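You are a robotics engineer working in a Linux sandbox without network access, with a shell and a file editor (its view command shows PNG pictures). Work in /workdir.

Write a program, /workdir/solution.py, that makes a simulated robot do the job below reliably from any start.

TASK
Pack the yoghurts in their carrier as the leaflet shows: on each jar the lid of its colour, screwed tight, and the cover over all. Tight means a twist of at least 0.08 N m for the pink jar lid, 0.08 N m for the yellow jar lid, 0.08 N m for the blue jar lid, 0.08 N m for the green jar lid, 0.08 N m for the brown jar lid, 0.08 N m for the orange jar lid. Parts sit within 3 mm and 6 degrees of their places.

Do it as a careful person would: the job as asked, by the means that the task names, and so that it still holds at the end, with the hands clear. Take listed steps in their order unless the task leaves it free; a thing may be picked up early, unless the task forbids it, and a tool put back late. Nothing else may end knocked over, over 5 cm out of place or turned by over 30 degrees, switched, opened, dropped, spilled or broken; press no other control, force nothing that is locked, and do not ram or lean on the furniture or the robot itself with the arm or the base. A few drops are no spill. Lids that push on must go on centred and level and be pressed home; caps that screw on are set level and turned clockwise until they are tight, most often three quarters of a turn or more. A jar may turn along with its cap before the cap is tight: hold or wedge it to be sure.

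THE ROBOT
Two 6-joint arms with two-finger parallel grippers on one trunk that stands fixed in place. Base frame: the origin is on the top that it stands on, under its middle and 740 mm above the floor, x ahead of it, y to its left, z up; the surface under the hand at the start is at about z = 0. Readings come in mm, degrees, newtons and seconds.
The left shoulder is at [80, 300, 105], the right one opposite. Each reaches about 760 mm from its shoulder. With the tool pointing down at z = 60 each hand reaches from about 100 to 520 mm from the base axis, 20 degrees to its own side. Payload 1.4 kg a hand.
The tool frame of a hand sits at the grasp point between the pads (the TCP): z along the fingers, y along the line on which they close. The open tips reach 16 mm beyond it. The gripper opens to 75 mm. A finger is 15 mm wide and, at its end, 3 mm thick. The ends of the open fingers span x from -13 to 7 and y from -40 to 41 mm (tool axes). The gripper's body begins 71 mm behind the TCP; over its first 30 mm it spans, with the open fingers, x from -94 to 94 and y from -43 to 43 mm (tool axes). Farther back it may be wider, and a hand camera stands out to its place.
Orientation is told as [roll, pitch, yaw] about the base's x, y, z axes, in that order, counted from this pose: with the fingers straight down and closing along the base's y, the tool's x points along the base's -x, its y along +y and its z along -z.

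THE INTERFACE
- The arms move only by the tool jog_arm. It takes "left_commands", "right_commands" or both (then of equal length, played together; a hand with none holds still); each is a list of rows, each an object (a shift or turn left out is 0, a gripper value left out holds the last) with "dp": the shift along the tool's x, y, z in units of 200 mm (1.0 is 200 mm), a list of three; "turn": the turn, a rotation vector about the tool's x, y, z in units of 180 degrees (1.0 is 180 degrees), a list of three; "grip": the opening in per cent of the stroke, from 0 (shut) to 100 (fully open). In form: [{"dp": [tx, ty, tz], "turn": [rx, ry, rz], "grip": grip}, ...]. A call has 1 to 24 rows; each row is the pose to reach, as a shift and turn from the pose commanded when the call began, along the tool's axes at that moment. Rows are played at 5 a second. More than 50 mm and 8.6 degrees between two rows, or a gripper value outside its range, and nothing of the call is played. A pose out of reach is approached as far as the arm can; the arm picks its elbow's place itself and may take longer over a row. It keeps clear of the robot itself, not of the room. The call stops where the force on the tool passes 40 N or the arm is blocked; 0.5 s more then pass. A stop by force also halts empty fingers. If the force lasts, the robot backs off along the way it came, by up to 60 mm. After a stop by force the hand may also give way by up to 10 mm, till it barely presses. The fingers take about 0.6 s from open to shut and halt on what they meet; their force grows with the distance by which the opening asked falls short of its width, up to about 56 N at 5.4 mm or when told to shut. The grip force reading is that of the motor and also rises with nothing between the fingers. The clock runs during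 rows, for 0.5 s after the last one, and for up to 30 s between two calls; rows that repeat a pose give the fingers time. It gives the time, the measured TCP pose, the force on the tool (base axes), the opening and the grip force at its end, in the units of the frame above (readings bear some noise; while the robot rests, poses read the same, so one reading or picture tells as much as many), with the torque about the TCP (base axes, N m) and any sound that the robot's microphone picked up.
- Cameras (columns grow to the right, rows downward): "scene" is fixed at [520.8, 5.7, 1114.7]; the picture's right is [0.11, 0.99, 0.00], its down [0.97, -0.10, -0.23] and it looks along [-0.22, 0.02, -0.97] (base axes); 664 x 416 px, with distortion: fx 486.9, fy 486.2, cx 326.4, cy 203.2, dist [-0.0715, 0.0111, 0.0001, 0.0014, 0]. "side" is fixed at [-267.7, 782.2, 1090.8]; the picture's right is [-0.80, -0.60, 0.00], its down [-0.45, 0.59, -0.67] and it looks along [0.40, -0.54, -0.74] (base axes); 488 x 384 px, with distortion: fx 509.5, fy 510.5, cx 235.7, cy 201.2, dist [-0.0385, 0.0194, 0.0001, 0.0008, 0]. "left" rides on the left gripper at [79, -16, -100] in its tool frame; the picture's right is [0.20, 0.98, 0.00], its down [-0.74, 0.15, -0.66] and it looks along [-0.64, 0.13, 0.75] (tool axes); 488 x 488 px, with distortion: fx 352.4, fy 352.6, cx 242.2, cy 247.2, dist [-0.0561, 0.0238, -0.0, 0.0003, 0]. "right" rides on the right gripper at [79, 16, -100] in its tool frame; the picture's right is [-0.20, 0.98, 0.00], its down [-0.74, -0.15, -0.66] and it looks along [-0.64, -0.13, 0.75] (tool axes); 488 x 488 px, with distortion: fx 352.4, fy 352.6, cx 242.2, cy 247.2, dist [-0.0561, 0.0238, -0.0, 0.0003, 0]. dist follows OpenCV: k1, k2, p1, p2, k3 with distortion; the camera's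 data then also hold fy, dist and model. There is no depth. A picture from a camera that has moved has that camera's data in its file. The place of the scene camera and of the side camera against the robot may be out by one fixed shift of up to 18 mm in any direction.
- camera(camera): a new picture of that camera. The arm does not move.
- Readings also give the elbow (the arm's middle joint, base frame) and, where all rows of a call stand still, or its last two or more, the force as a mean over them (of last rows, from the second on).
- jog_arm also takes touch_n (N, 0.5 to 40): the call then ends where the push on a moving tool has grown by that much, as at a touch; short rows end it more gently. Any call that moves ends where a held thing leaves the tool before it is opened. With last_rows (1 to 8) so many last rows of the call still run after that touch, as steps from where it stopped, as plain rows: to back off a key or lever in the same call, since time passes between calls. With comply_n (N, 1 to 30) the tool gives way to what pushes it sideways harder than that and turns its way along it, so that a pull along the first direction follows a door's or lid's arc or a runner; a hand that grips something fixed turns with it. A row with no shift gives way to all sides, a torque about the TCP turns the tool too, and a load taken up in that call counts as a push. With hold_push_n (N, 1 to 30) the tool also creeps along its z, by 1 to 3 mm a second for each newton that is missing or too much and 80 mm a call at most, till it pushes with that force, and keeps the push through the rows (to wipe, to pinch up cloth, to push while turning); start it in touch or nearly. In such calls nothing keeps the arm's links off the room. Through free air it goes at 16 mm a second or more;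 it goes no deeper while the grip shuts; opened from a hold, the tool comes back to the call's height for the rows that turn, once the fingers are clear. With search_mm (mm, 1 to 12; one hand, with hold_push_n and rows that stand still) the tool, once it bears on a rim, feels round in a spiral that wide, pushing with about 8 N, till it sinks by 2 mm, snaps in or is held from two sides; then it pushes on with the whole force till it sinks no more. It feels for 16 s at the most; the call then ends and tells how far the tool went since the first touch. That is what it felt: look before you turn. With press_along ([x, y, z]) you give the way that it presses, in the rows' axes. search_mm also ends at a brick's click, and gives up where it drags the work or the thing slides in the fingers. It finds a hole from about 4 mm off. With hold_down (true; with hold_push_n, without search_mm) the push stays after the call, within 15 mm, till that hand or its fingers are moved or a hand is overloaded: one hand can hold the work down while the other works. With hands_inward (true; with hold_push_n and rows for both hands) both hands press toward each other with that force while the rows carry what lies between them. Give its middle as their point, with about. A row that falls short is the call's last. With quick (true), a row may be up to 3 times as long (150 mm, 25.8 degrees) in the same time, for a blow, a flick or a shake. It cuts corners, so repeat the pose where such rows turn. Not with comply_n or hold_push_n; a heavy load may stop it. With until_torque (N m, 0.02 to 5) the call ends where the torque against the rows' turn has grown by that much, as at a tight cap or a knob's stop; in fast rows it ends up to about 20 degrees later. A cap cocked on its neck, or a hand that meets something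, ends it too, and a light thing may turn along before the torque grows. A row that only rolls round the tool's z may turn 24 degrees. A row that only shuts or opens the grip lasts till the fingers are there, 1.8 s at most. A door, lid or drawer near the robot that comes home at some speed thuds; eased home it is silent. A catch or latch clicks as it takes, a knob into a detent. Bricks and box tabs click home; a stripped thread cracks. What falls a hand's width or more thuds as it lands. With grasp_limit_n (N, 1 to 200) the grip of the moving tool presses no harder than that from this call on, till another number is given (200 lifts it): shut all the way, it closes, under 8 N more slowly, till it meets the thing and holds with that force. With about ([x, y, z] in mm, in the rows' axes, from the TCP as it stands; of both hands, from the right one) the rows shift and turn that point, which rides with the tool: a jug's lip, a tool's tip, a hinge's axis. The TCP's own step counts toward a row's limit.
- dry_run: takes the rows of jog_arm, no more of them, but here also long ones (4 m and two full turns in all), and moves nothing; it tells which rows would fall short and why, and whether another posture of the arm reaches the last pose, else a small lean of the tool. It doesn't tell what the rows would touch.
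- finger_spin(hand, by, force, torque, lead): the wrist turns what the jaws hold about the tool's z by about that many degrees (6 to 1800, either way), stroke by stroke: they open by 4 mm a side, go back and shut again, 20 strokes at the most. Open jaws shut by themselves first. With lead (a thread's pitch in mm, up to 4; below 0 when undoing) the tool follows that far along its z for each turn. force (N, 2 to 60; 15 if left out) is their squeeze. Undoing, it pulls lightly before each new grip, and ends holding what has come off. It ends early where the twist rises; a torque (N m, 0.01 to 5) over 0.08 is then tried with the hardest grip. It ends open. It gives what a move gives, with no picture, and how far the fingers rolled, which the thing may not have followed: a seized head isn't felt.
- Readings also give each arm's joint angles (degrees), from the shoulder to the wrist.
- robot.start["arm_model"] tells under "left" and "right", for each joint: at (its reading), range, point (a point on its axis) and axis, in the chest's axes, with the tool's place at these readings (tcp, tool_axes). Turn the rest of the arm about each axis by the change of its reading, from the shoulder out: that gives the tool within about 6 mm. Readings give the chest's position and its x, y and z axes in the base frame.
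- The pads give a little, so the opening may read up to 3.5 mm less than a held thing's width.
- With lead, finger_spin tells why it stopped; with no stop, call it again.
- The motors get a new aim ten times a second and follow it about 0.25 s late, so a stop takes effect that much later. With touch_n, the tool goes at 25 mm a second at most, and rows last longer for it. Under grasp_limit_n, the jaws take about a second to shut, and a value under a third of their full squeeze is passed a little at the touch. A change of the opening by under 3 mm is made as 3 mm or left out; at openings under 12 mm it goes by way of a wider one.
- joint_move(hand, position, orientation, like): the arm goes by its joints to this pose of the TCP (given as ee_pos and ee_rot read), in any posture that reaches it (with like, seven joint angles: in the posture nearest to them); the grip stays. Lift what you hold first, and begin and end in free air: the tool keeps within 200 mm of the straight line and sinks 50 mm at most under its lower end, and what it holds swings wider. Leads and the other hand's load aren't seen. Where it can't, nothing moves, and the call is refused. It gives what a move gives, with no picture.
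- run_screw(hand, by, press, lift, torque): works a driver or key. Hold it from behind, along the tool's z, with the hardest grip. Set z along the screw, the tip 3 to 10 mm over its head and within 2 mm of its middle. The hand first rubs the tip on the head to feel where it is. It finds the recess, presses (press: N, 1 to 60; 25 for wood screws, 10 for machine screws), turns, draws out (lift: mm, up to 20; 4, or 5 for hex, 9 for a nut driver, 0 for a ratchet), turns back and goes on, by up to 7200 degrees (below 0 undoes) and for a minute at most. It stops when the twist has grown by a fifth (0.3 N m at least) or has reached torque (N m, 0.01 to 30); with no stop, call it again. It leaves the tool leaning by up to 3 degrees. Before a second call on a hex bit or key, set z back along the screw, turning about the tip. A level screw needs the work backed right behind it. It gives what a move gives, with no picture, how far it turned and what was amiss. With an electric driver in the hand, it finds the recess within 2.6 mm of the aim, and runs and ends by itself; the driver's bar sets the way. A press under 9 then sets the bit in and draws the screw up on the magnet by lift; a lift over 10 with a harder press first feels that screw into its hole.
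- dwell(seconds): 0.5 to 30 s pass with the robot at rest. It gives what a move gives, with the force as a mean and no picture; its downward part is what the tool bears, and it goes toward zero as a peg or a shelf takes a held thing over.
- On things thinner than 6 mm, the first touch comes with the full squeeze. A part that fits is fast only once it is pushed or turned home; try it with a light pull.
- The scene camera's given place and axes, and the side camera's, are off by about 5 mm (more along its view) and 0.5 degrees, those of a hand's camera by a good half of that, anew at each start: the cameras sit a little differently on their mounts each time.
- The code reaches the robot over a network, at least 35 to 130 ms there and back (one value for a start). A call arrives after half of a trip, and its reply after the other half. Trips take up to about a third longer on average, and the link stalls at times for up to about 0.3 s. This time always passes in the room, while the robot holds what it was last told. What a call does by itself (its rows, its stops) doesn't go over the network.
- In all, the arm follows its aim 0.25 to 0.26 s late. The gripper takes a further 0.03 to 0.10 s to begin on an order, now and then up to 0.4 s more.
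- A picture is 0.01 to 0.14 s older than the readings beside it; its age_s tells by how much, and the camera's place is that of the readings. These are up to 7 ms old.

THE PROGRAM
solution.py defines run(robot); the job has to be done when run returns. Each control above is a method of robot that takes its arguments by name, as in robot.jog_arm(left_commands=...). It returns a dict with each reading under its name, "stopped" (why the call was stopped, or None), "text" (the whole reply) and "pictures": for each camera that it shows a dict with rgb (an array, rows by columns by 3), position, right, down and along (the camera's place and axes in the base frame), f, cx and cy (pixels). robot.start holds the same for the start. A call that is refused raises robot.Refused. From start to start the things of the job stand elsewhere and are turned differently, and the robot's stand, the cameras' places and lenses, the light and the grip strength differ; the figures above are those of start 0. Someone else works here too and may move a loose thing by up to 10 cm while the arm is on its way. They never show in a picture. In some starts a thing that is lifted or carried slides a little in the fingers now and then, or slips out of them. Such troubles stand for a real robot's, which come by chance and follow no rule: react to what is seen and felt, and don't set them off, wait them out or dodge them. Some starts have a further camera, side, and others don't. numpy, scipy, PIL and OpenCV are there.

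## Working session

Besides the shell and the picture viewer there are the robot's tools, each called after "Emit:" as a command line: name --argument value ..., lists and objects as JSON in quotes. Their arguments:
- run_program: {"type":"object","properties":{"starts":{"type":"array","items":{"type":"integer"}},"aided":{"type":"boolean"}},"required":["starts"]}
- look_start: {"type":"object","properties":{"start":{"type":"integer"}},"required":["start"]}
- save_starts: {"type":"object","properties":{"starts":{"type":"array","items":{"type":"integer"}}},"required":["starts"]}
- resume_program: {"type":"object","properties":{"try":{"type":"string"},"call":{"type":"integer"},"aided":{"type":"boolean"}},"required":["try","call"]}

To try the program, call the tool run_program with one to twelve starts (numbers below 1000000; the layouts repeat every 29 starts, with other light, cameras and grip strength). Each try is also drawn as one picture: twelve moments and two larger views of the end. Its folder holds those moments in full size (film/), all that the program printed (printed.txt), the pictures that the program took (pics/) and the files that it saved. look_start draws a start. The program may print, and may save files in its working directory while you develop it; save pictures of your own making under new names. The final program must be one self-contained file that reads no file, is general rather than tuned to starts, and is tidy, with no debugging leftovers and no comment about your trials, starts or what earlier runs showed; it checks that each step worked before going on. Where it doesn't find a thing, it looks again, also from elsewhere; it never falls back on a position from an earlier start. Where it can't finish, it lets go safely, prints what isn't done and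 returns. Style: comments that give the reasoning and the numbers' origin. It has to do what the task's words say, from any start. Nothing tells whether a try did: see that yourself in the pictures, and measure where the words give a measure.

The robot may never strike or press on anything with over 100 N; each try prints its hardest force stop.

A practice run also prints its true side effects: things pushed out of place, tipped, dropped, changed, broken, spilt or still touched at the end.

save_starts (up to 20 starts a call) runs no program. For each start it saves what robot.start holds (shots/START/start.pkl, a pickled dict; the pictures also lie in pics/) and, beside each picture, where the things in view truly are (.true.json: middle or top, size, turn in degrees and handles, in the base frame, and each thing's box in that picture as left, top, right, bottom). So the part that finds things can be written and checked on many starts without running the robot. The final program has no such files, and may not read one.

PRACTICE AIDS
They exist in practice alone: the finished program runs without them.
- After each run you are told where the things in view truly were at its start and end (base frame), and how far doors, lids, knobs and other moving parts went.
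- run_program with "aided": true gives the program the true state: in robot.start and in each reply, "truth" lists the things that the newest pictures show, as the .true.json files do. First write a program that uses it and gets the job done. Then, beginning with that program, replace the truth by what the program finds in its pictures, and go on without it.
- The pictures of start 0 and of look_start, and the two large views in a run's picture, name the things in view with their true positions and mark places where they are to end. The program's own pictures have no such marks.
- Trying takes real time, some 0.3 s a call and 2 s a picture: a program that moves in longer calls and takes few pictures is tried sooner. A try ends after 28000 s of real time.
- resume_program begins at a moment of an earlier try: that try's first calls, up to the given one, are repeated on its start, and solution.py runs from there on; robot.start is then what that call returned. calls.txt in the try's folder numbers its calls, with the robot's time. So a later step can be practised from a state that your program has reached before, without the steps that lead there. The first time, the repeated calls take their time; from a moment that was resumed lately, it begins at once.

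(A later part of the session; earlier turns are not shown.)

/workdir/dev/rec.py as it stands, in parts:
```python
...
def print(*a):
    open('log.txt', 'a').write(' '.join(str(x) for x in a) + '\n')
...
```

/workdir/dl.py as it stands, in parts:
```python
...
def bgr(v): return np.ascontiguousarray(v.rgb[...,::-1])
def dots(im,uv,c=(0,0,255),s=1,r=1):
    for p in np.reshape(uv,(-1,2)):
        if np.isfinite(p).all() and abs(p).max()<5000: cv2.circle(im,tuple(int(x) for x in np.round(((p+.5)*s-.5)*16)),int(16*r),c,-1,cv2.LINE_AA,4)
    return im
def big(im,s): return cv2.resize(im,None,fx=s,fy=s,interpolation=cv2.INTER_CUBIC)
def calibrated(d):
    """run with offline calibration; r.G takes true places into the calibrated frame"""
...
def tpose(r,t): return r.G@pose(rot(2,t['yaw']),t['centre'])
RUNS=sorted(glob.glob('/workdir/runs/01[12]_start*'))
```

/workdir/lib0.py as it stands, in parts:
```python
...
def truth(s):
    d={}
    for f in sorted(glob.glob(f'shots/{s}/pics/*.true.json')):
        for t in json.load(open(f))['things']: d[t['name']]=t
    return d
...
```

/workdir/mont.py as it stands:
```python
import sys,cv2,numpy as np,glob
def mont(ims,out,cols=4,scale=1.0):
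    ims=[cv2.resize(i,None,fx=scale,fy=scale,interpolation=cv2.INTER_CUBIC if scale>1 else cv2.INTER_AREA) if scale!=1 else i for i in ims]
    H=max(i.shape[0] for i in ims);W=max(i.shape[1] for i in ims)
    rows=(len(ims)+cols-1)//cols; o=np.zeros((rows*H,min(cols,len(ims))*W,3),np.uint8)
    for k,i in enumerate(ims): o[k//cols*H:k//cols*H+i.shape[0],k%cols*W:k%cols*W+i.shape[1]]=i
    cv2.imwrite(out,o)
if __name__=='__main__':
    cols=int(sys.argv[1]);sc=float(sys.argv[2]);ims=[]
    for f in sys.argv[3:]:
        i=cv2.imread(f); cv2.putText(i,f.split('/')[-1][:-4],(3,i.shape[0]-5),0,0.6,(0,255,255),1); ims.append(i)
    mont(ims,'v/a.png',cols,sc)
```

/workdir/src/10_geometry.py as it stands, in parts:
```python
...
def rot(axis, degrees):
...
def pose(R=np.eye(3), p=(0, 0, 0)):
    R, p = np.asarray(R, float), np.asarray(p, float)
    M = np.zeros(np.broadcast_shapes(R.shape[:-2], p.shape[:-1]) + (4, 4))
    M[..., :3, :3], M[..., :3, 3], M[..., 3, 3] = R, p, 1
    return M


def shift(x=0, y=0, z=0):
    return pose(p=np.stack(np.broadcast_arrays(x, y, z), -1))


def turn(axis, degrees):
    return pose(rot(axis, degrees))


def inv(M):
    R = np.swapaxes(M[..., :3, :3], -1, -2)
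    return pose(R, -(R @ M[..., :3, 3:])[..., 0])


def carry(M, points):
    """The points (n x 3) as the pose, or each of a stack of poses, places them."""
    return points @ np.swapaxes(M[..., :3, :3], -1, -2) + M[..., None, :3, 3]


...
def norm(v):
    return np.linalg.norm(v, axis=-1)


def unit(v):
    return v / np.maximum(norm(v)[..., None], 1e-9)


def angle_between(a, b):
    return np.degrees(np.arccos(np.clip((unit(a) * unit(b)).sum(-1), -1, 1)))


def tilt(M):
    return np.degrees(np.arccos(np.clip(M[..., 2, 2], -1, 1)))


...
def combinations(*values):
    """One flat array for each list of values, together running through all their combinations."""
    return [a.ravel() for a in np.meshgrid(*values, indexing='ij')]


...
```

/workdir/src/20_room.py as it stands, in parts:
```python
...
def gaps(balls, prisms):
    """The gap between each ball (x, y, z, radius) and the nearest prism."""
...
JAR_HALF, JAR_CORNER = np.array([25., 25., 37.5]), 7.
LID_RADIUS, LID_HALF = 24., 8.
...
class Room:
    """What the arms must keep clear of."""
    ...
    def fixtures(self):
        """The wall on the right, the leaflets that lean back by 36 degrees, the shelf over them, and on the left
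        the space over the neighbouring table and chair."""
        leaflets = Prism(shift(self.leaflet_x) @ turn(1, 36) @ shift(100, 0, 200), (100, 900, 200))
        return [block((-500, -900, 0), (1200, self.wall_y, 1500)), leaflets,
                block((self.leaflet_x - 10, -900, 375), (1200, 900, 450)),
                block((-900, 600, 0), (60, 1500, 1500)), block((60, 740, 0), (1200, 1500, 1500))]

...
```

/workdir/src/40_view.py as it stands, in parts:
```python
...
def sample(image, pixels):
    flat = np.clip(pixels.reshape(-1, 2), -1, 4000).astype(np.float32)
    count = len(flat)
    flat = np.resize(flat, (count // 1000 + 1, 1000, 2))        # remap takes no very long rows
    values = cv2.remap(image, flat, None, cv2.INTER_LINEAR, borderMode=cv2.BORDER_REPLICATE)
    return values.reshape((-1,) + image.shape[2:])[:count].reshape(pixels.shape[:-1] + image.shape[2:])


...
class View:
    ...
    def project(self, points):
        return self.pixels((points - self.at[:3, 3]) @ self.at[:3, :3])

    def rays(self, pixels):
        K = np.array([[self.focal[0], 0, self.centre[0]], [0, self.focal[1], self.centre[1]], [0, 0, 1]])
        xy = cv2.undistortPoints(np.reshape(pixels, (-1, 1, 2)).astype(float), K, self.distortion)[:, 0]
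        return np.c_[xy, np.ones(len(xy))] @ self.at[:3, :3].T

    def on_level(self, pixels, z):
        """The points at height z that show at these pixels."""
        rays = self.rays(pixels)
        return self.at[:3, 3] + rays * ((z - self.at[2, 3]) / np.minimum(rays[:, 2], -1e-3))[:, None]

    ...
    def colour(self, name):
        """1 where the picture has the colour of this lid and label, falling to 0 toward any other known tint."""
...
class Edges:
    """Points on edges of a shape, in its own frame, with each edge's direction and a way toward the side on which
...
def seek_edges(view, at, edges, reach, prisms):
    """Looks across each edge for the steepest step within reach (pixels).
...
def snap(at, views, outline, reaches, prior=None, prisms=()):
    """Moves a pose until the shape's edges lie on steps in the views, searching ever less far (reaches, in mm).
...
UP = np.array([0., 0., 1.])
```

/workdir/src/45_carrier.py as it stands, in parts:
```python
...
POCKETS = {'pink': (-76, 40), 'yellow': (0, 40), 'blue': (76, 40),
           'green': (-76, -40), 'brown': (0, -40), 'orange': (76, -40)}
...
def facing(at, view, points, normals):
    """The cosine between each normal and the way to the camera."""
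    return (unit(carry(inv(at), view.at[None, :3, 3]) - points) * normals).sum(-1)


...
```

View /workdir/v/a.png

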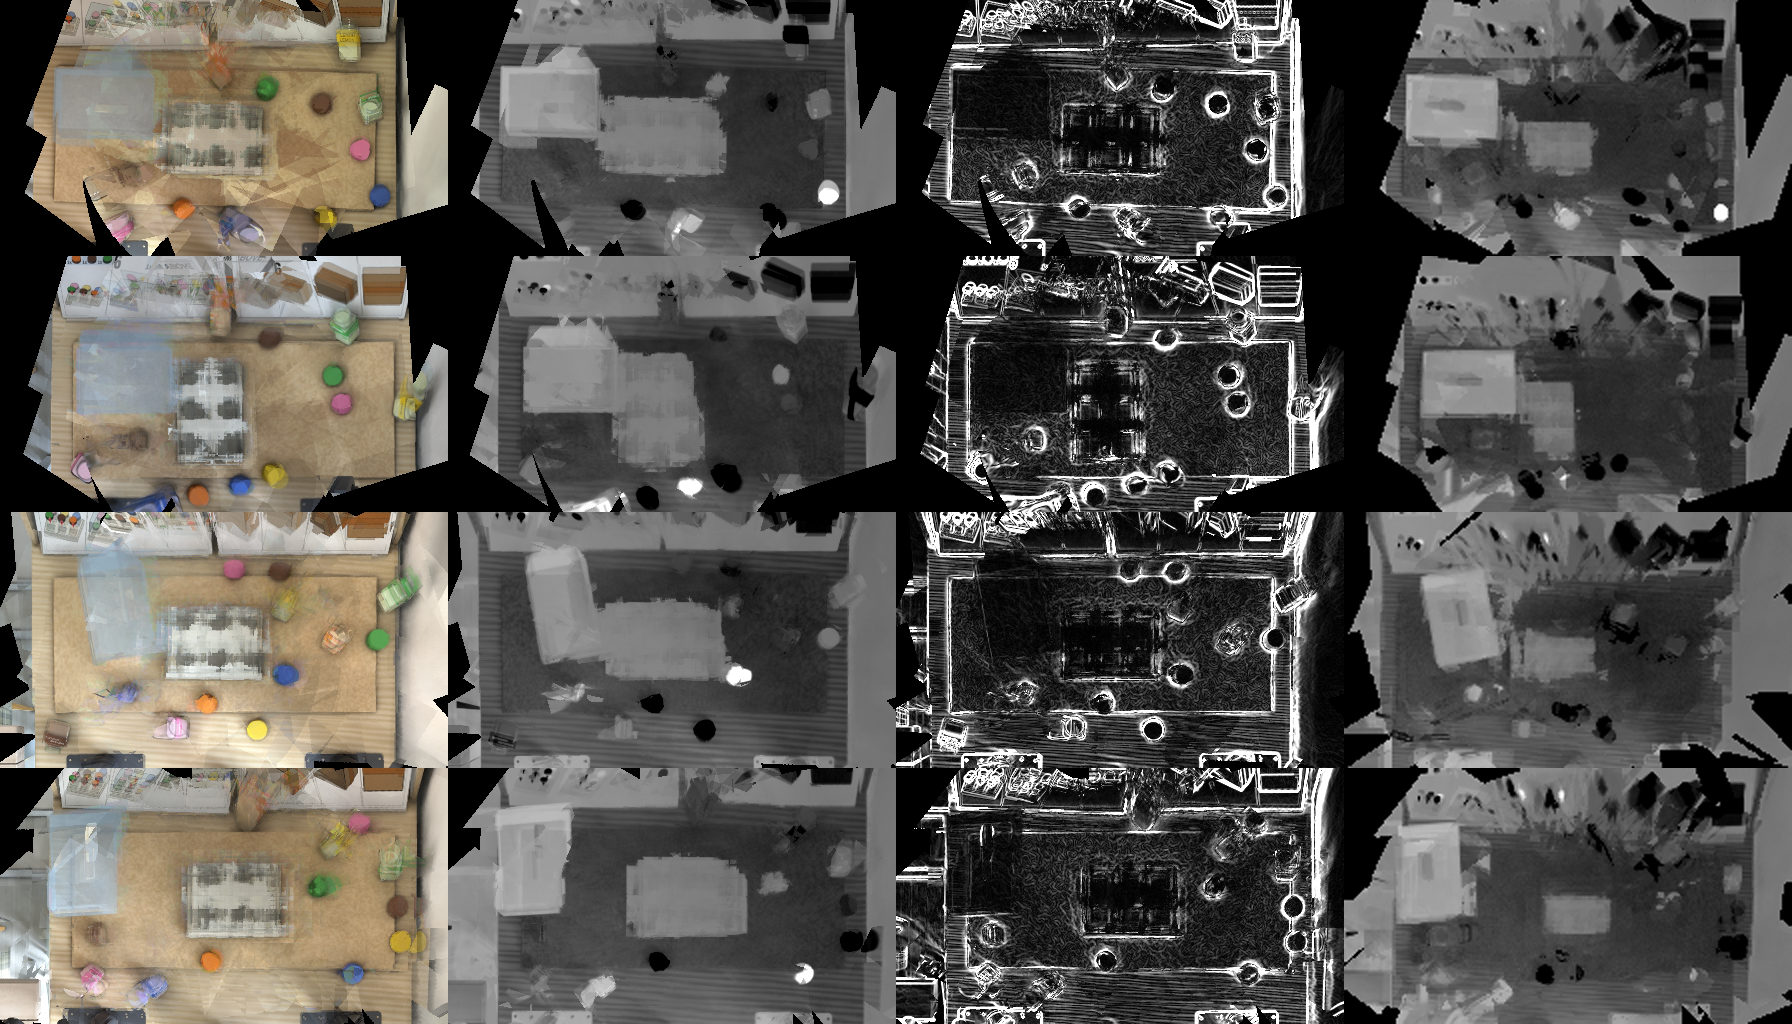

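```bash
cd /workdir && cat > src/50_pots.py <<'EOF'


# ---------------------------------------------------------------- seeing lids and jars
# A lid is seen by its colour. The glass of a jar hardly shows, so a jar is seen by its label band. Both are a loop
# round their z axis, the lid's closed by two faces.

BAND_Z = 5.                                     # the band's middle lies this far above the jar's


class Loop:
    def __init__(self, half, corner, half_height, closed):
        self.half, self.corner, self.half_height, self.closed = half, corner, half_height, closed
        flat, arc = 2 * (half - corner), np.pi / 2 * corner
        quarter, gone = combinations(range(4), (np.arange(14) + .5) / 14 * (flat + arc))
        self.normals = rot(2, 90 * quarter + np.degrees(np.maximum(gone - flat, 0) / corner))[..., 0]
        inner = rot(2, 90 * quarter) @ np.c_[0 * gone + flat / 2, np.minimum(gone, flat) - flat / 2, 0 * gone][..., None]
        self.ring = inner[..., 0] + corner * self.normals
        # The skin: points with their normals, each as long as the area that it stands for.
        area = (flat + arc) / 7 * half_height / 2
        skin = [(self.ring[k % 2::2] + (k - 1.5) / 2 * half_height * UP, area * self.normals[k % 2::2]) for k in range(4)]
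        if closed:
            disc = half * sunflower(50)
            skin += [(disc + end * half_height * UP, np.tile(end * np.pi * half ** 2 / 50 * UP, (50, 1))) for end in (1, -1)]
        self.points, self.areas = (np.concatenate(part) for part in zip(*skin))

    def overlap(self, poses, view, colour):
        """For each pose the area (mm2) that would show in the view, and how much of that has the colour."""
        way = unit(carry(inv(poses), view.at[None, :3, 3]) - self.points)
        pixels = view.project(carry(poses, self.points))
        shown = np.maximum((way * self.areas).sum(-1), 0) * sample(view.free, pixels)
        return shown.sum(-1), (shown * sample(view.colour(colour), pixels)).sum(-1)

    def outline(self, colour):
        def edges(at, view):
            camera = carry(inv(at), view.at[None, :3, 3])[0]
            parts = []
            for end in 1, -1:
                ring = self.ring + end * self.half_height * UP
                side = facing(at, view, ring, self.normals)
                if self.closed and end * camera[2] > self.half_height:
                    keep, inward = side < 0, -self.normals
                else:
                    keep, inward = side > (0 if self.closed else .2), np.tile(-end * UP, (len(ring), 1))
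                parts.append((ring[keep], np.cross(self.normals, UP)[keep], inward[keep]))
            side = facing(at, view, self.ring, self.normals)
            for k in np.flatnonzero((side > 0) != (np.roll(side, 1) > 0)):
                k -= int(abs(side[k - 1]) < abs(side[k]))
                points = self.ring[k] + np.outer([-.6, -.2, .2, .6], self.half_height * UP)
                if abs(camera[2]) < 2 * norm(camera[:2]):
                    parts.append((points, np.tile(UP, (4, 1)), np.tile(-self.normals[k], (4, 1))))
            return [Edges(*map(np.concatenate, zip(*parts)), view.colour(colour), .15)]
        return edges


def sunflower(count):
    """Points spread evenly over the unit disc."""
    k = np.arange(count) + .5
    return rot(2, 137.5 * k)[..., 0] * np.sqrt(k / count)[:, None]


LOOPS = {'lid': Loop(LID_RADIUS, LID_RADIUS, LID_HALF, True), 'jar': Loop(25.3, JAR_CORNER, 11.5, False)}


def colour_round(places, view, colour):
    """The area (mm2) of this colour that shows within 42 mm of each place, and the share of that disc in sight."""
    way = unit(places - view.at[:3, 3])
    across = unit(np.cross(way, view.at[:3, 0]))
    disc = 42 * sunflower(160)
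    pixels = view.project(places[:, None] + disc[:, :1] * across[:, None] + disc[:, 1:2] * np.cross(way, across)[:, None])
    free = sample(view.free, pixels)
    return np.pi * 42 ** 2 * (free * sample(view.colour(colour), pixels)).mean(1), free.mean(1)


def patches(view, colour):
    """The rays through the middles of the patches of a colour that are large enough for a lid or a band."""
    mask = cv2.morphologyEx((view.colour(colour) * view.free > .5).astype(np.uint8), cv2.MORPH_OPEN, np.ones((3, 3)))
    _, _, stats, middles = cv2.connectedComponentsWithStats(mask)
    if len(middles) < 2:
        return np.zeros((0, 3))
    distance = norm(view.on_level(middles[1:], 30) - view.at[:3, 3])
    large = (stats[1:, cv2.CC_STAT_AREA] * (distance / view.focal[0]) ** 2 > 130) & (distance < 650)
    return unit(view.rays(middles[1:]))[large]


def sharpness(view, places):
    return np.minimum(1, 300 / norm(places - view.at[:3, 3])) ** 2


def colour_places(views, colour, room):
    """Places on the table where the views agree that there is something of this colour, the best first."""
    places = [view.at[:3, 3] + ray * (z - view.at[2, 3]) / ray[2]
              for view in views for ray in patches(view, colour) if ray[2] < -.2 for z in range(8, 81, 12)]
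    places = np.reshape(places, (-1, 3))
    places = places[gaps(np.c_[places, np.zeros(len(places))], room.fixtures()) > 10]
    votes = np.zeros(len(places))
    for view in views if len(places) else ():
        area, share = colour_round(places, view, colour)
        votes += sharpness(view, places) * (np.minimum(area / 500, 1) - .5 * share)
    chosen = []
    for k in np.argsort(-votes):
        if votes[k] > 0 and len(chosen) < 5 and all(norm(places[k] - other) > 45 for other in chosen):
            chosen.append(places[k])
    return chosen


def agreement(kind, colour, at, views):
    """How well a loop at this pose and the colour near it cover each other, from 0 to 1, and the area (mm2) that
    this rests on."""
    both = either = 0
    for view in views:
        shown, coloured = LOOPS[kind].overlap(at, view, colour)
        weight = sharpness(view, at[:3, 3])
        both += 2 * weight * coloured
        either += weight * (shown + colour_round(at[None, :3, 3], view, colour)[0][0])
    return both / max(either, 1), either / 2


def search_loop(kind, colour, place, views):
    """The loop's pose near a place, by breeding poses: those that cover most colour and least else live on."""
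    random = np.random.default_rng(0)

    def jiggled(poses, mm, degrees):
        turns = Rotation.from_rotvec(random.normal(0, degrees, (len(poses), 3)), degrees=True).as_matrix()
        return poses @ pose(turns, random.normal(0, mm, (len(poses), 3)))

    poses = np.r_[jiggled(np.tile(pose(p=place), (150, 1, 1)), 7, 10) @ turn(2, random.uniform(0, 90, 150)),
                  jiggled(np.tile(pose(p=place), (450 if kind == 'jar' else 50, 1, 1)), 7, 90)]
    for size in 1, .8, .6, .5, .4, .3, .2, .15:
        gain = 0
        for view in views:
            shown, coloured = LOOPS[kind].overlap(poses, view, colour)
            gain += sharpness(view, place) * (coloured - .4 * shown)
        best = poses[np.argsort(-gain)[:int(6 + 24 * size)]]
        poses = np.r_[best, jiggled(np.resize(best, (180, 4, 4)), 5 * size, 14 * size)]
    return best[0]


def best_views(views, place, colour, count=6):
    worth = []
    for view in views:
        area, share = colour_round(place[None], view, colour)
        worth.append(sharpness(view, place) * share[0] ** 2 * (1 if area[0] > 200 else .3))
    return [views[k] for k in np.argsort(worth)[::-1][:count] if worth[k] > .03]
EOF
cat > t9.py <<'EOF'
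from dl import *
ims=[]
for d in RUNS[:int(sys.argv[1])]:
    r=calibrated(d); vs=[v for v in r.views if v.tag in('carrier','survey')]; room=Room(); room.leaflet_x=r.truth['jar board']['centre'][0]+230; room.wall_y=r.truth['jar board']['centre'][1]-480
    t0=time.time()
    for c in POCKETS:
        tj,tl=(vs[-1].truth[f'{c} {n}'] for n in('yoghurt jar','jar lid'))
        for p in colour_places(vs,c,room):
            bv=best_views(vs,p,c); out=''
            for kind,t in(('lid',tl),('jar',tj)):
                at=search_loop(kind,c,p,bv); a=agreement(kind,c,at,bv)
                at2,sup=snap(at,bv,LOOPS[kind].outline(c),(4,2.5,1.5,1)); a2=agreement(kind,c,at2,bv); s=sup.sum(0)
                e=at2[:3,3]-carry(r.G,np.array([t['centre']]))[0]; tt=min(tilt(at2),180-tilt(at2))
                out+=f" | {kind} {a[0]:.2f} {a2[0]:.2f} {a2[1]:5.0f} sup {s[0]/max(s[1],1):.2f} "+(f"e {e.round(1)} tilt {tt:.0f}/{t['tilt']}" if norm(e)<25 else '--')
            print(d[-2:],c,p.round(),len(bv),out)
    print(time.time()-t0)
EOF
python3 t9.py 2
```

```text
15 pink [ 338. -156.   68.] 6  | lid 0.85 0.90  6116 sup 0.52 e [-0.9 -0.9  2.8] tilt 23/0 | jar 0.60 0.58  5387 sup 0.08 --
15 pink [ 330. -150.   20.] 6  | lid 0.93 0.92  6112 sup 0.65 e [-0.7 -1.   0.8] tilt 2/0 | jar 0.60 0.58  4643 sup 0.13 --
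15 pink [ 317. -112.   68.] 6  | lid 0.78 0.93  6017 sup 0.83 e [-0.3  0.6  2.2] tilt 2/0 | jar 0.52 0.54  5142 sup 0.14 --
15 pink [147. 357.  68.] 2  | lid 0.87 0.84   865 sup 0.56 -- | jar 0.90 0.88   923 sup 0.82 e [-8.3  5.6 13.9] tilt 82/90
15 pink [126. 374.  20.] 3  | lid 0.78 0.77   936 sup 0.48 -- | jar 0.80 0.80  1069 sup 0.50 e [-8.   1.3  1.9] tilt 89/90
15 yellow [570. -63.  68.] 6  | lid 0.70 0.70  3706 sup 0.38 -- | jar 0.80 0.92  3765 sup 0.69 e [ 4.8 -0.6  0.3] tilt 54/54
15 yellow [607. -86.  44.] 6  | lid 0.70 0.70  3733 sup 0.37 -- | jar 0.93 0.93  3778 sup 0.75 e [ 4.7 -0.4 -0.3] tilt 56/54
15 yellow [ 575. -113.   68.] 6  | lid 0.68 0.68  3791 sup 0.26 -- | jar 0.81 0.91  3586 sup 0.67 e [ 4.3  0.6 -1.1] tilt 57/54
15 yellow [ 207. -204.   32.] 3  | lid 0.90 0.89  2737 sup 0.43 e [-4.  -0.1 -2.3] tilt 24/27 | jar 0.64 0.63  2341 sup 0.12 --
15 yellow [ 179. -237.   44.] 3  | lid 0.90 0.90  2811 sup 0.41 e [-3.5  0.9 -3.1] tilt 26/27 | jar 0.65 0.62  2298 sup 0.14 --
15 blue [185.  38.  56.] 4  | lid 0.89 0.91  4307 sup 0.55 e [-1.3 -1.5 -0.7] tilt 9/18 | jar 0.64 0.63  3601 sup 0.18 --
15 blue [223.   3.  56.] 5  | lid 0.80 0.89  5351 sup 0.42 e [ 0.1  0.1 -0.6] tilt 32/18 | jar 0.61 0.62  4345 sup 0.19 --
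15 blue [184.  25.   8.] 5  | lid 0.94 0.94  5105 sup 0.78 e [-1.8 -1.   0.5] tilt 19/18 | jar 0.66 0.65  4258 sup 0.12 --
15 blue [162. 136.   8.] 4  | lid 0.45 0.45  1360 sup 0.16 -- | jar 0.58 0.59   885 sup 0.86 e [-3.2  1.6  7.4] tilt 6/0
15 blue [172. 162.  44.] 4  | lid 0.44 0.43  1362 sup 0.14 -- | jar 0.62 0.59   899 sup 0.82 e [-2.1  1.6  8.5] tilt 7/0
15 green [ 388. -244.   68.] 6  | lid 0.85 0.90  5482 sup 0.45 e [-0.1 -1.2  1.2] tilt 11/0 | jar 0.50 0.51  4431 sup 0.10 --
15 green [ 395. -285.   44.] 6  | lid 0.88 0.89  4794 sup 0.43 e [-1.2 -0.4 -4.5] tilt 17/0 | jar 0.60 0.59  3968 sup 0.21 --
15 green [ 404. -254.    8.] 6  | lid 0.90 0.90  5529 sup 0.47 e [ 0.4 -1.4 -0.8] tilt 4/0 | jar 0.61 0.59  4433 sup 0.11 --
15 green [ 481. -358.   80.] 5  | lid 0.47 0.43  2098 sup 0.13 -- | jar 0.47 0.46  1222 sup 0.38 --
15 green [ 508. -369.   44.] 5  | lid 0.52 0.47  2039 sup 0.23 -- | jar 0.72 0.71  1550 sup 0.49 e [-3.2 -2.1  7.1] tilt 2/0
15 brown [ 601. -225.   56.] 6  | lid 0.36 0.36  1885 sup 0.36 -- | jar 0.28 0.26  1091 sup 0.25 --
15 brown [ 382. -370.   44.] 3  | lid 0.93 0.92  3552 sup 0.58 e [-1.1 -2.4 -9. ] tilt 5/0 | jar 0.64 0.64  2990 sup 0.11 --
15 brown [ 559. -230.   80.] 6  | lid 0.21 0.20  1480 sup 0.15 -- | jar 0.28 0.23  1493 sup 0.18 --
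15 brown [200. 258.  80.] 4  | lid 0.55 0.54  2678 sup 0.28 -- | jar 0.58 0.64  1809 sup 0.66 e [ 1.6 -2.6 13.4] tilt 10/12
15 brown [ 600. -196.   20.] 6  | lid 0.37 0.33  2397 sup 0.36 -- | jar 0.25 0.24  1296 sup 0.19 --
15 orange [ 572. -210.   80.] 6  | lid 0.66 0.63  3266 sup 0.32 -- | jar 0.46 0.44  3014 sup 0.14 --
15 orange [ 613. -219.   44.] 6  | lid 0.58 0.58  2771 sup 0.31 -- | jar 0.70 0.72  2766 sup 0.30 e [ 4.2 -0.5  0.6] tilt 56/60
15 orange [ 288. -361.   56.] 3  | lid 0.92 0.91  3393 sup 0.51 e [-3.4 -2.3 -2.4] tilt 7/0 | jar 0.58 0.57  2842 sup 0.13 --
15 orange [ 293. -317.   44.] 4  | lid 0.83 0.89  3776 sup 0.40 e [-4.  -0.  -3.1] tilt 4/0 | jar 0.54 0.53  3009 sup 0.13 --
15 orange [ 279. -386.    8.] 3  | lid 0.90 0.91  3467 sup 0.55 e [-3.3 -2.6 -2.9] tilt 6/0 | jar 0.60 0.60  2798 sup 0.17 --
22.29865312576294
19 pink [ 323. -322.   56.] 4  | lid 0.91 0.91  4226 sup 0.63 e [ 3.  -0.5  0.3] tilt 8/0 | jar 0.56 0.58  3476 sup 0.20 --
19 pink [ 337. -358.    8.] 5  | lid 0.92 0.92  4422 sup 0.53 e [ 2.4 -0.6 -3.2] tilt 8/0 | jar 0.62 0.59  3508 sup 0.12 --
19 pink [ 279. -342.   56.] 3  | lid 0.86 0.91  4001 sup 0.64 e [ 3.1 -0.5 -0.3] tilt 41/0 | jar 0.55 0.54  3228 sup 0.13 --
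19 pink [121. 258.  44.] 3  | lid 0.71 0.73   916 sup 0.42 -- | jar 0.89 0.88   985 sup 0.80 e [-1.2 -6.4  8.2] tilt 88/90
19 pink [100. 284.   8.] 2  | lid 0.71 0.79   620 sup 0.65 -- | jar 0.77 0.88   728 sup 0.91 e [-5.8 -3.3  4.2] tilt 89/90
19 yellow [ 575. -321.   56.] 6  | lid 0.77 0.77  2823 sup 0.27 -- | jar 0.87 0.87  2912 sup 0.56 e [5.6 0.5 1.2] tilt 65/64
19 yellow [ 168. -231.   32.] 3  | lid 0.90 0.89  2506 sup 0.65 e [ 0.8 -1.5  3.6] tilt 12/15 | jar 0.68 0.67  2151 sup 0.27 --
19 yellow [ 144. -270.   56.] 3  | lid 0.89 0.89  2525 sup 0.58 e [ 1.1 -0.6  2.7] tilt 2/15 | jar 0.67 0.67  1933 sup 0.18 --
19 yellow [ 147. -267.    8.] 4  | lid 0.91 0.91  2959 sup 0.55 e [ 1.2 -1.8  3.5] tilt 12/15 | jar 0.66 0.63  2508 sup 0.24 --
19 yellow [ 559. -272.   56.] 6  | lid 0.70 0.75  2814 sup 0.31 -- | jar 0.72 0.82  3001 sup 0.34 e [3.1 7.  3.8] tilt 65/64
19 blue [152.  13.  44.] 5  | lid 0.58 0.55  2310 sup 0.33 -- | jar 0.71 0.71  2055 sup 0.72 e [ 0.8 -0.  10.4] tilt 18/18
19 blue [168. -32.  56.] 4  | lid 0.59 0.58  2418 sup 0.28 -- | jar 0.72 0.67  1865 sup 0.65 e [ 0.4 -0.   9.5] tilt 20/18
19 blue [146. -27.   8.] 5  | lid 0.59 0.58  2516 sup 0.33 -- | jar 0.54 0.63  1894 sup 0.40 e [-5.9 -2.5  5.9] tilt 10/18
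19 blue [ 191. -385.   44.] 2  | lid 0.94 0.93  1939 sup 0.86 e [-1.1 -1.4  3.6] tilt 25/19 | jar 0.67 0.62  1692 sup 0.14 --
19 blue [ 235. -382.   56.] 3  | lid 0.83 0.92  2657 sup 0.61 e [ 1.  -2.2  0.4] tilt 15/19 | jar 0.60 0.55  2121 sup 0.10 --
19 green [ 430. -112.   56.] 6  | lid 0.87 0.91  7591 sup 0.60 e [0.5 0.8 1.7] tilt 36/0 | jar 0.49 0.50  6007 sup 0.10 --
19 green [ 477. -111.   56.] 6  | lid 0.92 0.93  8177 sup 0.68 e [ 1.3  0.5 -0.9] tilt 2/0 | jar 0.60 0.59  6888 sup 0.08 --
19 green [450. -67.  44.] 6  | lid 0.90 0.94  7961 sup 0.79 e [ 0.4  0.6 -0.5] tilt 2/0 | jar 0.60 0.60  6856 sup 0.14 --
19 green [ 483. -125.    8.] 6  | lid 0.94 0.94  8491 sup 0.63 e [0.9 0.4 0.3] tilt 3/0 | jar 0.61 0.57  6672 sup 0.11 --
19 green [415. -73.  80.] 6  | lid 0.52 0.56  6746 sup 0.10 -- | jar 0.38 0.40  5002 sup 0.06 --
19 brown [ 433. -249.   44.] 6  | lid 0.91 0.90  5395 sup 0.71 e [ 1.3 -0.4 -0.4] tilt 7/0 | jar 0.59 0.55  4492 sup 0.15 --
19 brown [ 408. -224.   80.] 6  | lid 0.64 0.79  5114 sup 0.24 e [-1.3  1.7 10.7] tilt 35/0 | jar 0.46 0.47  3937 sup 0.12 --
19 brown [ 466. -241.    8.] 6  | lid 0.91 0.90  5328 sup 0.63 e [ 1.6  0.2 -1. ] tilt 11/0 | jar 0.62 0.59  4175 sup 0.15 --
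19 brown [264. 209.  56.] 5  | lid 0.54 0.53  4008 sup 0.26 -- | jar 0.57 0.54  2545 sup 0.74 e [-1.1 -0.1  5.9] tilt 1/0
19 brown [262. 258.  56.] 4  | lid 0.53 0.51  3820 sup 0.37 -- | jar 0.52 0.51  2234 sup 0.72 e [-0.9 -0.2  5.6] tilt 1/0
19 orange [504.   8.  44.] 6  | lid 0.64 0.61  3717 sup 0.38 -- | jar 0.80 0.80  3942 sup 0.62 e [1.4 0.9 3.8] tilt 2/0
19 orange [530.  -2.   8.] 6  | lid 0.60 0.64  3164 sup 0.36 -- | jar 0.68 0.78  3784 sup 0.67 e [1.3 0.7 3.8] tilt 3/0
19 orange [461.   6.  68.] 6  | lid 0.61 0.61  3840 sup 0.38 -- | jar 0.65 0.70  3808 sup 0.47 e [-6.   3.7 10.3] tilt 8/0
19 orange [181. 108.  44.] 5  | lid 0.84 0.84  3846 sup 0.59 e [ 0.9 -1.  -0.3] tilt 33/23 | jar 0.52 0.50  3018 sup 0.12 --
19 orange [478.  51.  68.] 6  | lid 0.57 0.60  3110 sup 0.36 -- | jar 0.57 0.62  2798 sup 0.35 e [-9.4  4.5 16.4] tilt 14/0
18.341865062713623
```

```bash
cd /workdir && cat > t10.py <<'EOF'
from dl import *
ims=[]; want=sys.argv[1]; cols=sys.argv[2].split(',')
for d in RUNS:
    r=calibrated(d)
    for v in r.views:
        t=v.truth.get(v.tag); c=v.tag.split()[0]
        if not t or c not in cols: continue
        kind='lid' if 'lid' in v.tag else 'jar'
        if kind!=want or len(ims)>=48: continue
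        p=tpose(r,t)[:3,3]; at=search_loop(kind,c,p,[v]); at,sup=snap(at,[v],LOOPS[kind].outline(c),(4,2.5,1.5,1))
        uv=v.project(p); o=np.round(uv-80).astype(int); S=1.4
        crop=lambda im: big(cv2.getRectSubPix(im,(161,161),tuple(map(float,o+80))),S)
        im=crop(bgr(v)); m=crop(cv2.cvtColor((v.colour(c)*255).astype(np.uint8),8))
        for e in LOOPS[kind].outline(c)(at,v):
            dots(m,v.project(carry(at,e.points))-o,s=S,r=1)
        cv2.putText(im,f"{d[-2:]} {t['tilt']} {min(tilt(at),180-tilt(at)):.0f} {(at[:3,3]-p).round()}",(3,220),0,.4,(0,255,255),1); ims+=[im,m]
mont(ims,'v/a.png',8)
EOF
python3 t10.py jar brown,orange
```

```text
Traceback (most recent call last):
  File "/workdir/t10.py", line 6, in <module>
    t=v.truth.get(v.tag); c=v.tag.split()[0]
                            ~~~~~~~~~~~~~^^^
IndexError: list index out of range
```

View /workdir/v/a.png

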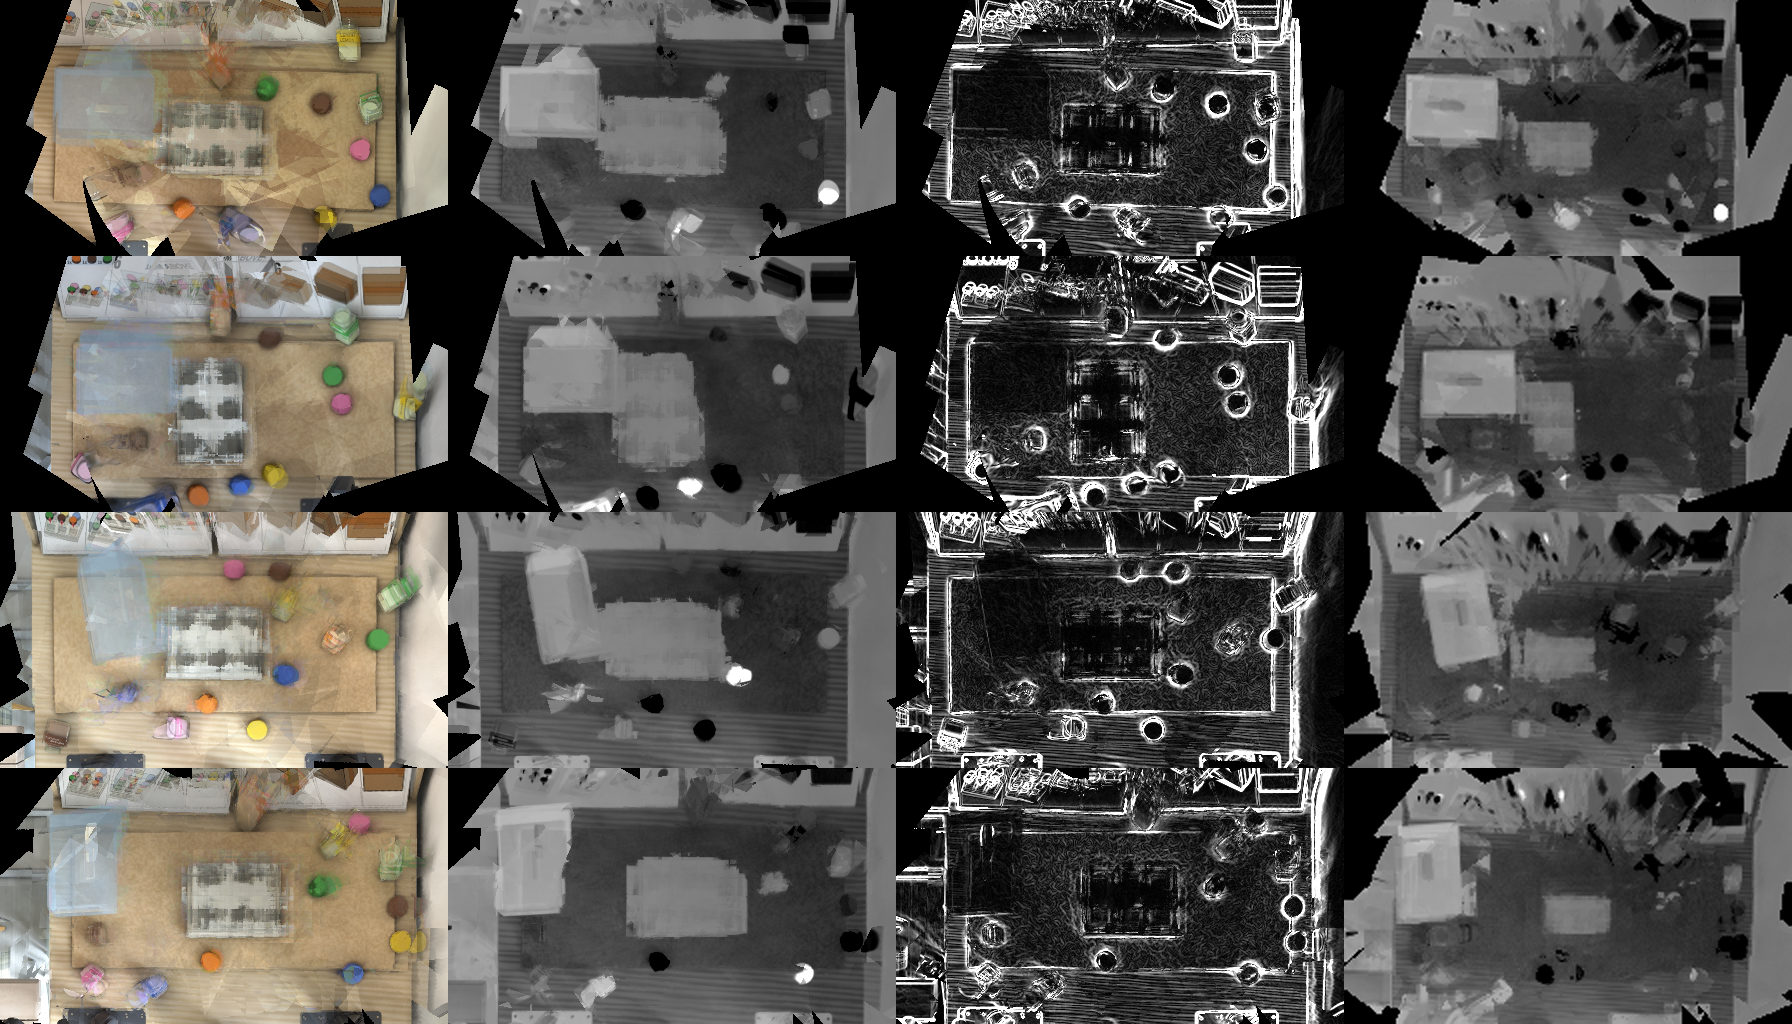

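```bash
cd /workdir && sed -i "s/c=v.tag.split()\[0\]/c=(v.tag+' x').split()[0]/; s/len(ims)>=48/len(ims)>=40/" t10.py && python3 t10.py jar brown,orange
```

```text
(no output)
```

View /workdir/v/a.png

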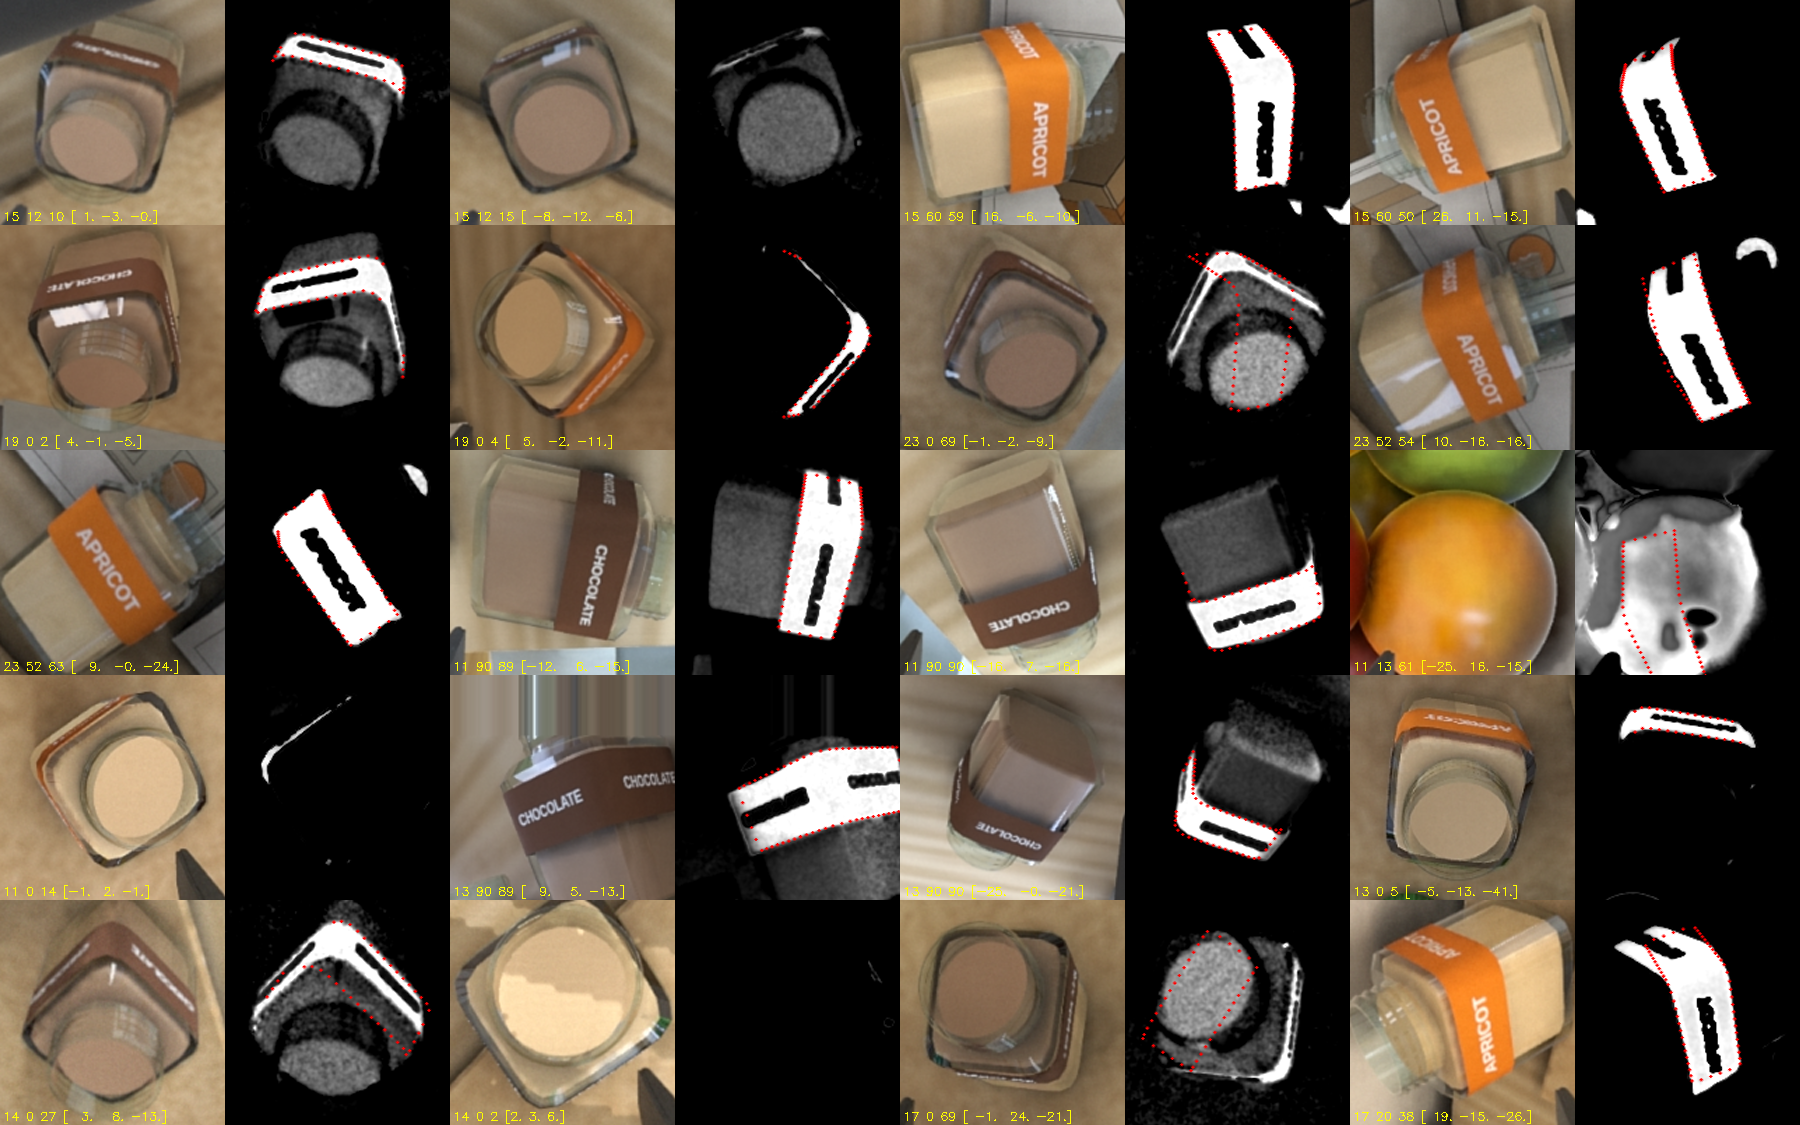

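```bash
cd /workdir && cat > t11.py <<'EOF'
from dl import *
from collections import defaultdict
# per-view free lateral shift, depth from calibration: fit dims
kind=sys.argv[1]; items=[]
for d in RUNS:
    r=calibrated(d)
    for v in r.views:
        if not v.tag: continue
        for c in POCKETS:
            t=v.truth.get(f'{c} yoghurt jar' if kind=='jar' else f'{c} jar lid')
            if not t or t['tilt'] or c=='brown' and kind=='jar': continue
            at=tpose(r,t); way=v.at[:3,3]-at[:3,3]
            if norm(way)>330 or angle_between(way,UP)<(30 if kind=='jar' else 0): continue
            if kind=='jar': at=at@shift(0,0,5)
            a,sh=colour_round(at[None,:3,3],v,c)
            if sh[0]>.98 and agreement(kind,c,at,[v])[0]>.7: items.append((v,c,at))
print(len(items))
def run(dims):
    L=Loop(dims[0],dims[1] if kind=='jar' else dims[0],dims[2],kind=='lid'); E=[];S=[]
    for v,c,at0 in items:
        w=unit(v.at[:3,3]-at0[:3,3])
        def prior(P): 
            D=inv(at0)@P
            return np.c_[(P[:,:3,3]-at0[:3,3])@w/.3, Rotation.from_matrix(D[:,:3,:3]).as_rotvec(degrees=True)/.1]
        at,_=snap(at0,[v],L.outline(c),(4,2.5,1.5),prior)
        e=L.outline(c)(at,v)[0]; sc=v.focal[0]/norm(v.at[:3,3]-at[:3,3]); P,st,n,good=seek_edges(v,at,e,2.5*sc,())
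        miss=((st-v.project(carry(at,P)))*n).sum(1)/sc
        S.append(np.c_[P,miss][good]); E.append(at[:3,3]-at0[:3,3])
    S=np.concatenate(S); top=S[:,2]>dims[2]-.01; bot=S[:,2]<-dims[2]+.01; side=~top&~bot; corner=np.minimum(abs(S[:,0]),abs(S[:,1]))>17
    print(dims,'rms',np.sqrt(np.mean(np.minimum(S[:,3]**2,1))).round(3),'inward: top',np.median(S[top,3]).round(2),'bottom',np.median(S[bot,3]).round(2),'side',np.median(S[side,3]).round(2),'bottom corner',np.median(S[bot&corner,3]).round(2) if kind=='jar' else '','shift',np.median(E,0),np.std(E,0))
for dims in eval(sys.argv[2]): run(dims)
EOF
python3 t11.py jar "[(25.3,7,11.5),(25.3,7,10.5),(25.3,9,10.5),(25.3,9,10),(25.3,11,10.5),(25,8,10.5)]"; python3 t11.py lid "[(24,24,8),(23.5,24,7.5),(23.7,24,7),(24,24,7)]"
```

```text
22
(25.3, 7, 11.5) rms 0.606 inward: top -0.01 bottom -0.0 side 0.4 bottom corner 0.66 shift [-0.13 -0.3   0.44] [0.82 0.97 0.65]
(25.3, 7, 10.5) rms 0.676 inward: top -0.24 bottom -0.79 side 0.34 bottom corner 0.02 shift [-0.11 -0.24  0.41] [0.92 0.96 0.58]
(25.3, 9, 10.5) rms 0.644 inward: top -0.44 bottom -0.6 side 0.05 bottom corner -0.22 shift [-0.19 -0.11  0.18] [0.95 0.87 0.53]
(25.3, 9, 10) rms 0.695 inward: top -0.58 bottom -0.76 side 0.04 bottom corner -0.39 shift [-0.17 -0.04  0.18] [0.9 0.9 0.5]
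(25.3, 11, 10.5) rms 0.643 inward: top -0.64 bottom -0.36 side -0.27 bottom corner -0.56 shift [-0.16  0.15 -0.06] [0.92 0.83 0.53]
(25, 8, 10.5) rms 0.655 inward: top -0.38 bottom -0.7 side -0.03 bottom corner -0.16 shift [-0.26 -0.23  0.21] [0.98 0.82 0.54]
51
(24, 24, 8) rms 0.507 inward: top 0.01 bottom 0.2 side -0.38 bottom corner  shift [-0.35 -0.9   0.13] [1.78 1.68 1.12]
(23.5, 24, 7.5) rms 0.632 inward: top -0.41 bottom -0.4 side -0.82 bottom corner  shift [-0.22 -0.65  0.22] [1.69 1.56 1.12]
(23.7, 24, 7) rms 0.611 inward: top -0.37 bottom -0.41 side -0.66 bottom corner  shift [-0.16 -0.76  0.22] [1.75 1.59 1.11]
(24, 24, 7) rms 0.5 inward: top -0.17 bottom -0.15 side -0.4 bottom corner  shift [-0.18 -0.9   0.14] [1.8  1.66 1.14]
```

```bash
cd /workdir && cat > t10.py <<'EOF'
from dl import *
ims=[]; LOOPS['jar']=Loop(25.3,9.5,11.3,False); LOOPS['lid']=Loop(24.3,24.3,7.4,True); n={'jar':0,'lid':0}
for d in RUNS[::-1]:
    r=calibrated(d)
    for v in r.views[::2]:
        t=v.truth.get(v.tag); c=(v.tag+' x').split()[0]
        if not t or c not in POCKETS or ' ' not in v.tag: continue
        kind='lid' if 'lid' in v.tag else 'jar'
        if n[kind]>=6 or kind=='jar' and t['tilt']<40: continue
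        n[kind]+=1
        p=tpose(r,t)[:3,3]; at=search_loop(kind,c,p,[v]); at,sup=snap(at,[v],LOOPS[kind].outline(c),(4,2.5,1.5,1,1))
        uv=v.project(at[:3,3]); o=np.round(uv-70).astype(int); S=3
        crop=lambda im: big(cv2.getRectSubPix(im,(141,141),tuple(map(float,o+70))),S)
        im=crop(bgr(v)); m=crop((v.colour(c)*255).astype(np.uint8))
        cv2.drawContours(im,cv2.findContours((m>128).astype(np.uint8),1,1)[0],-1,(255,255,255),1)
        for e in LOOPS[kind].outline(c)(at,v):
            dots(im,v.project(carry(at,e.points))-o,(0,0,0),s=S,r=1.5)
        cv2.putText(im,f"{d[-2:]} {t['tilt']} {min(tilt(at),180-tilt(at)):.0f} {(at[:3,3]-p).round()}",(3,415),0,.5,(0,255,255),1); ims+=[im]
mont(ims,'v/a.png',4)
EOF
python3 t10.py
```

```text
(no output)
```

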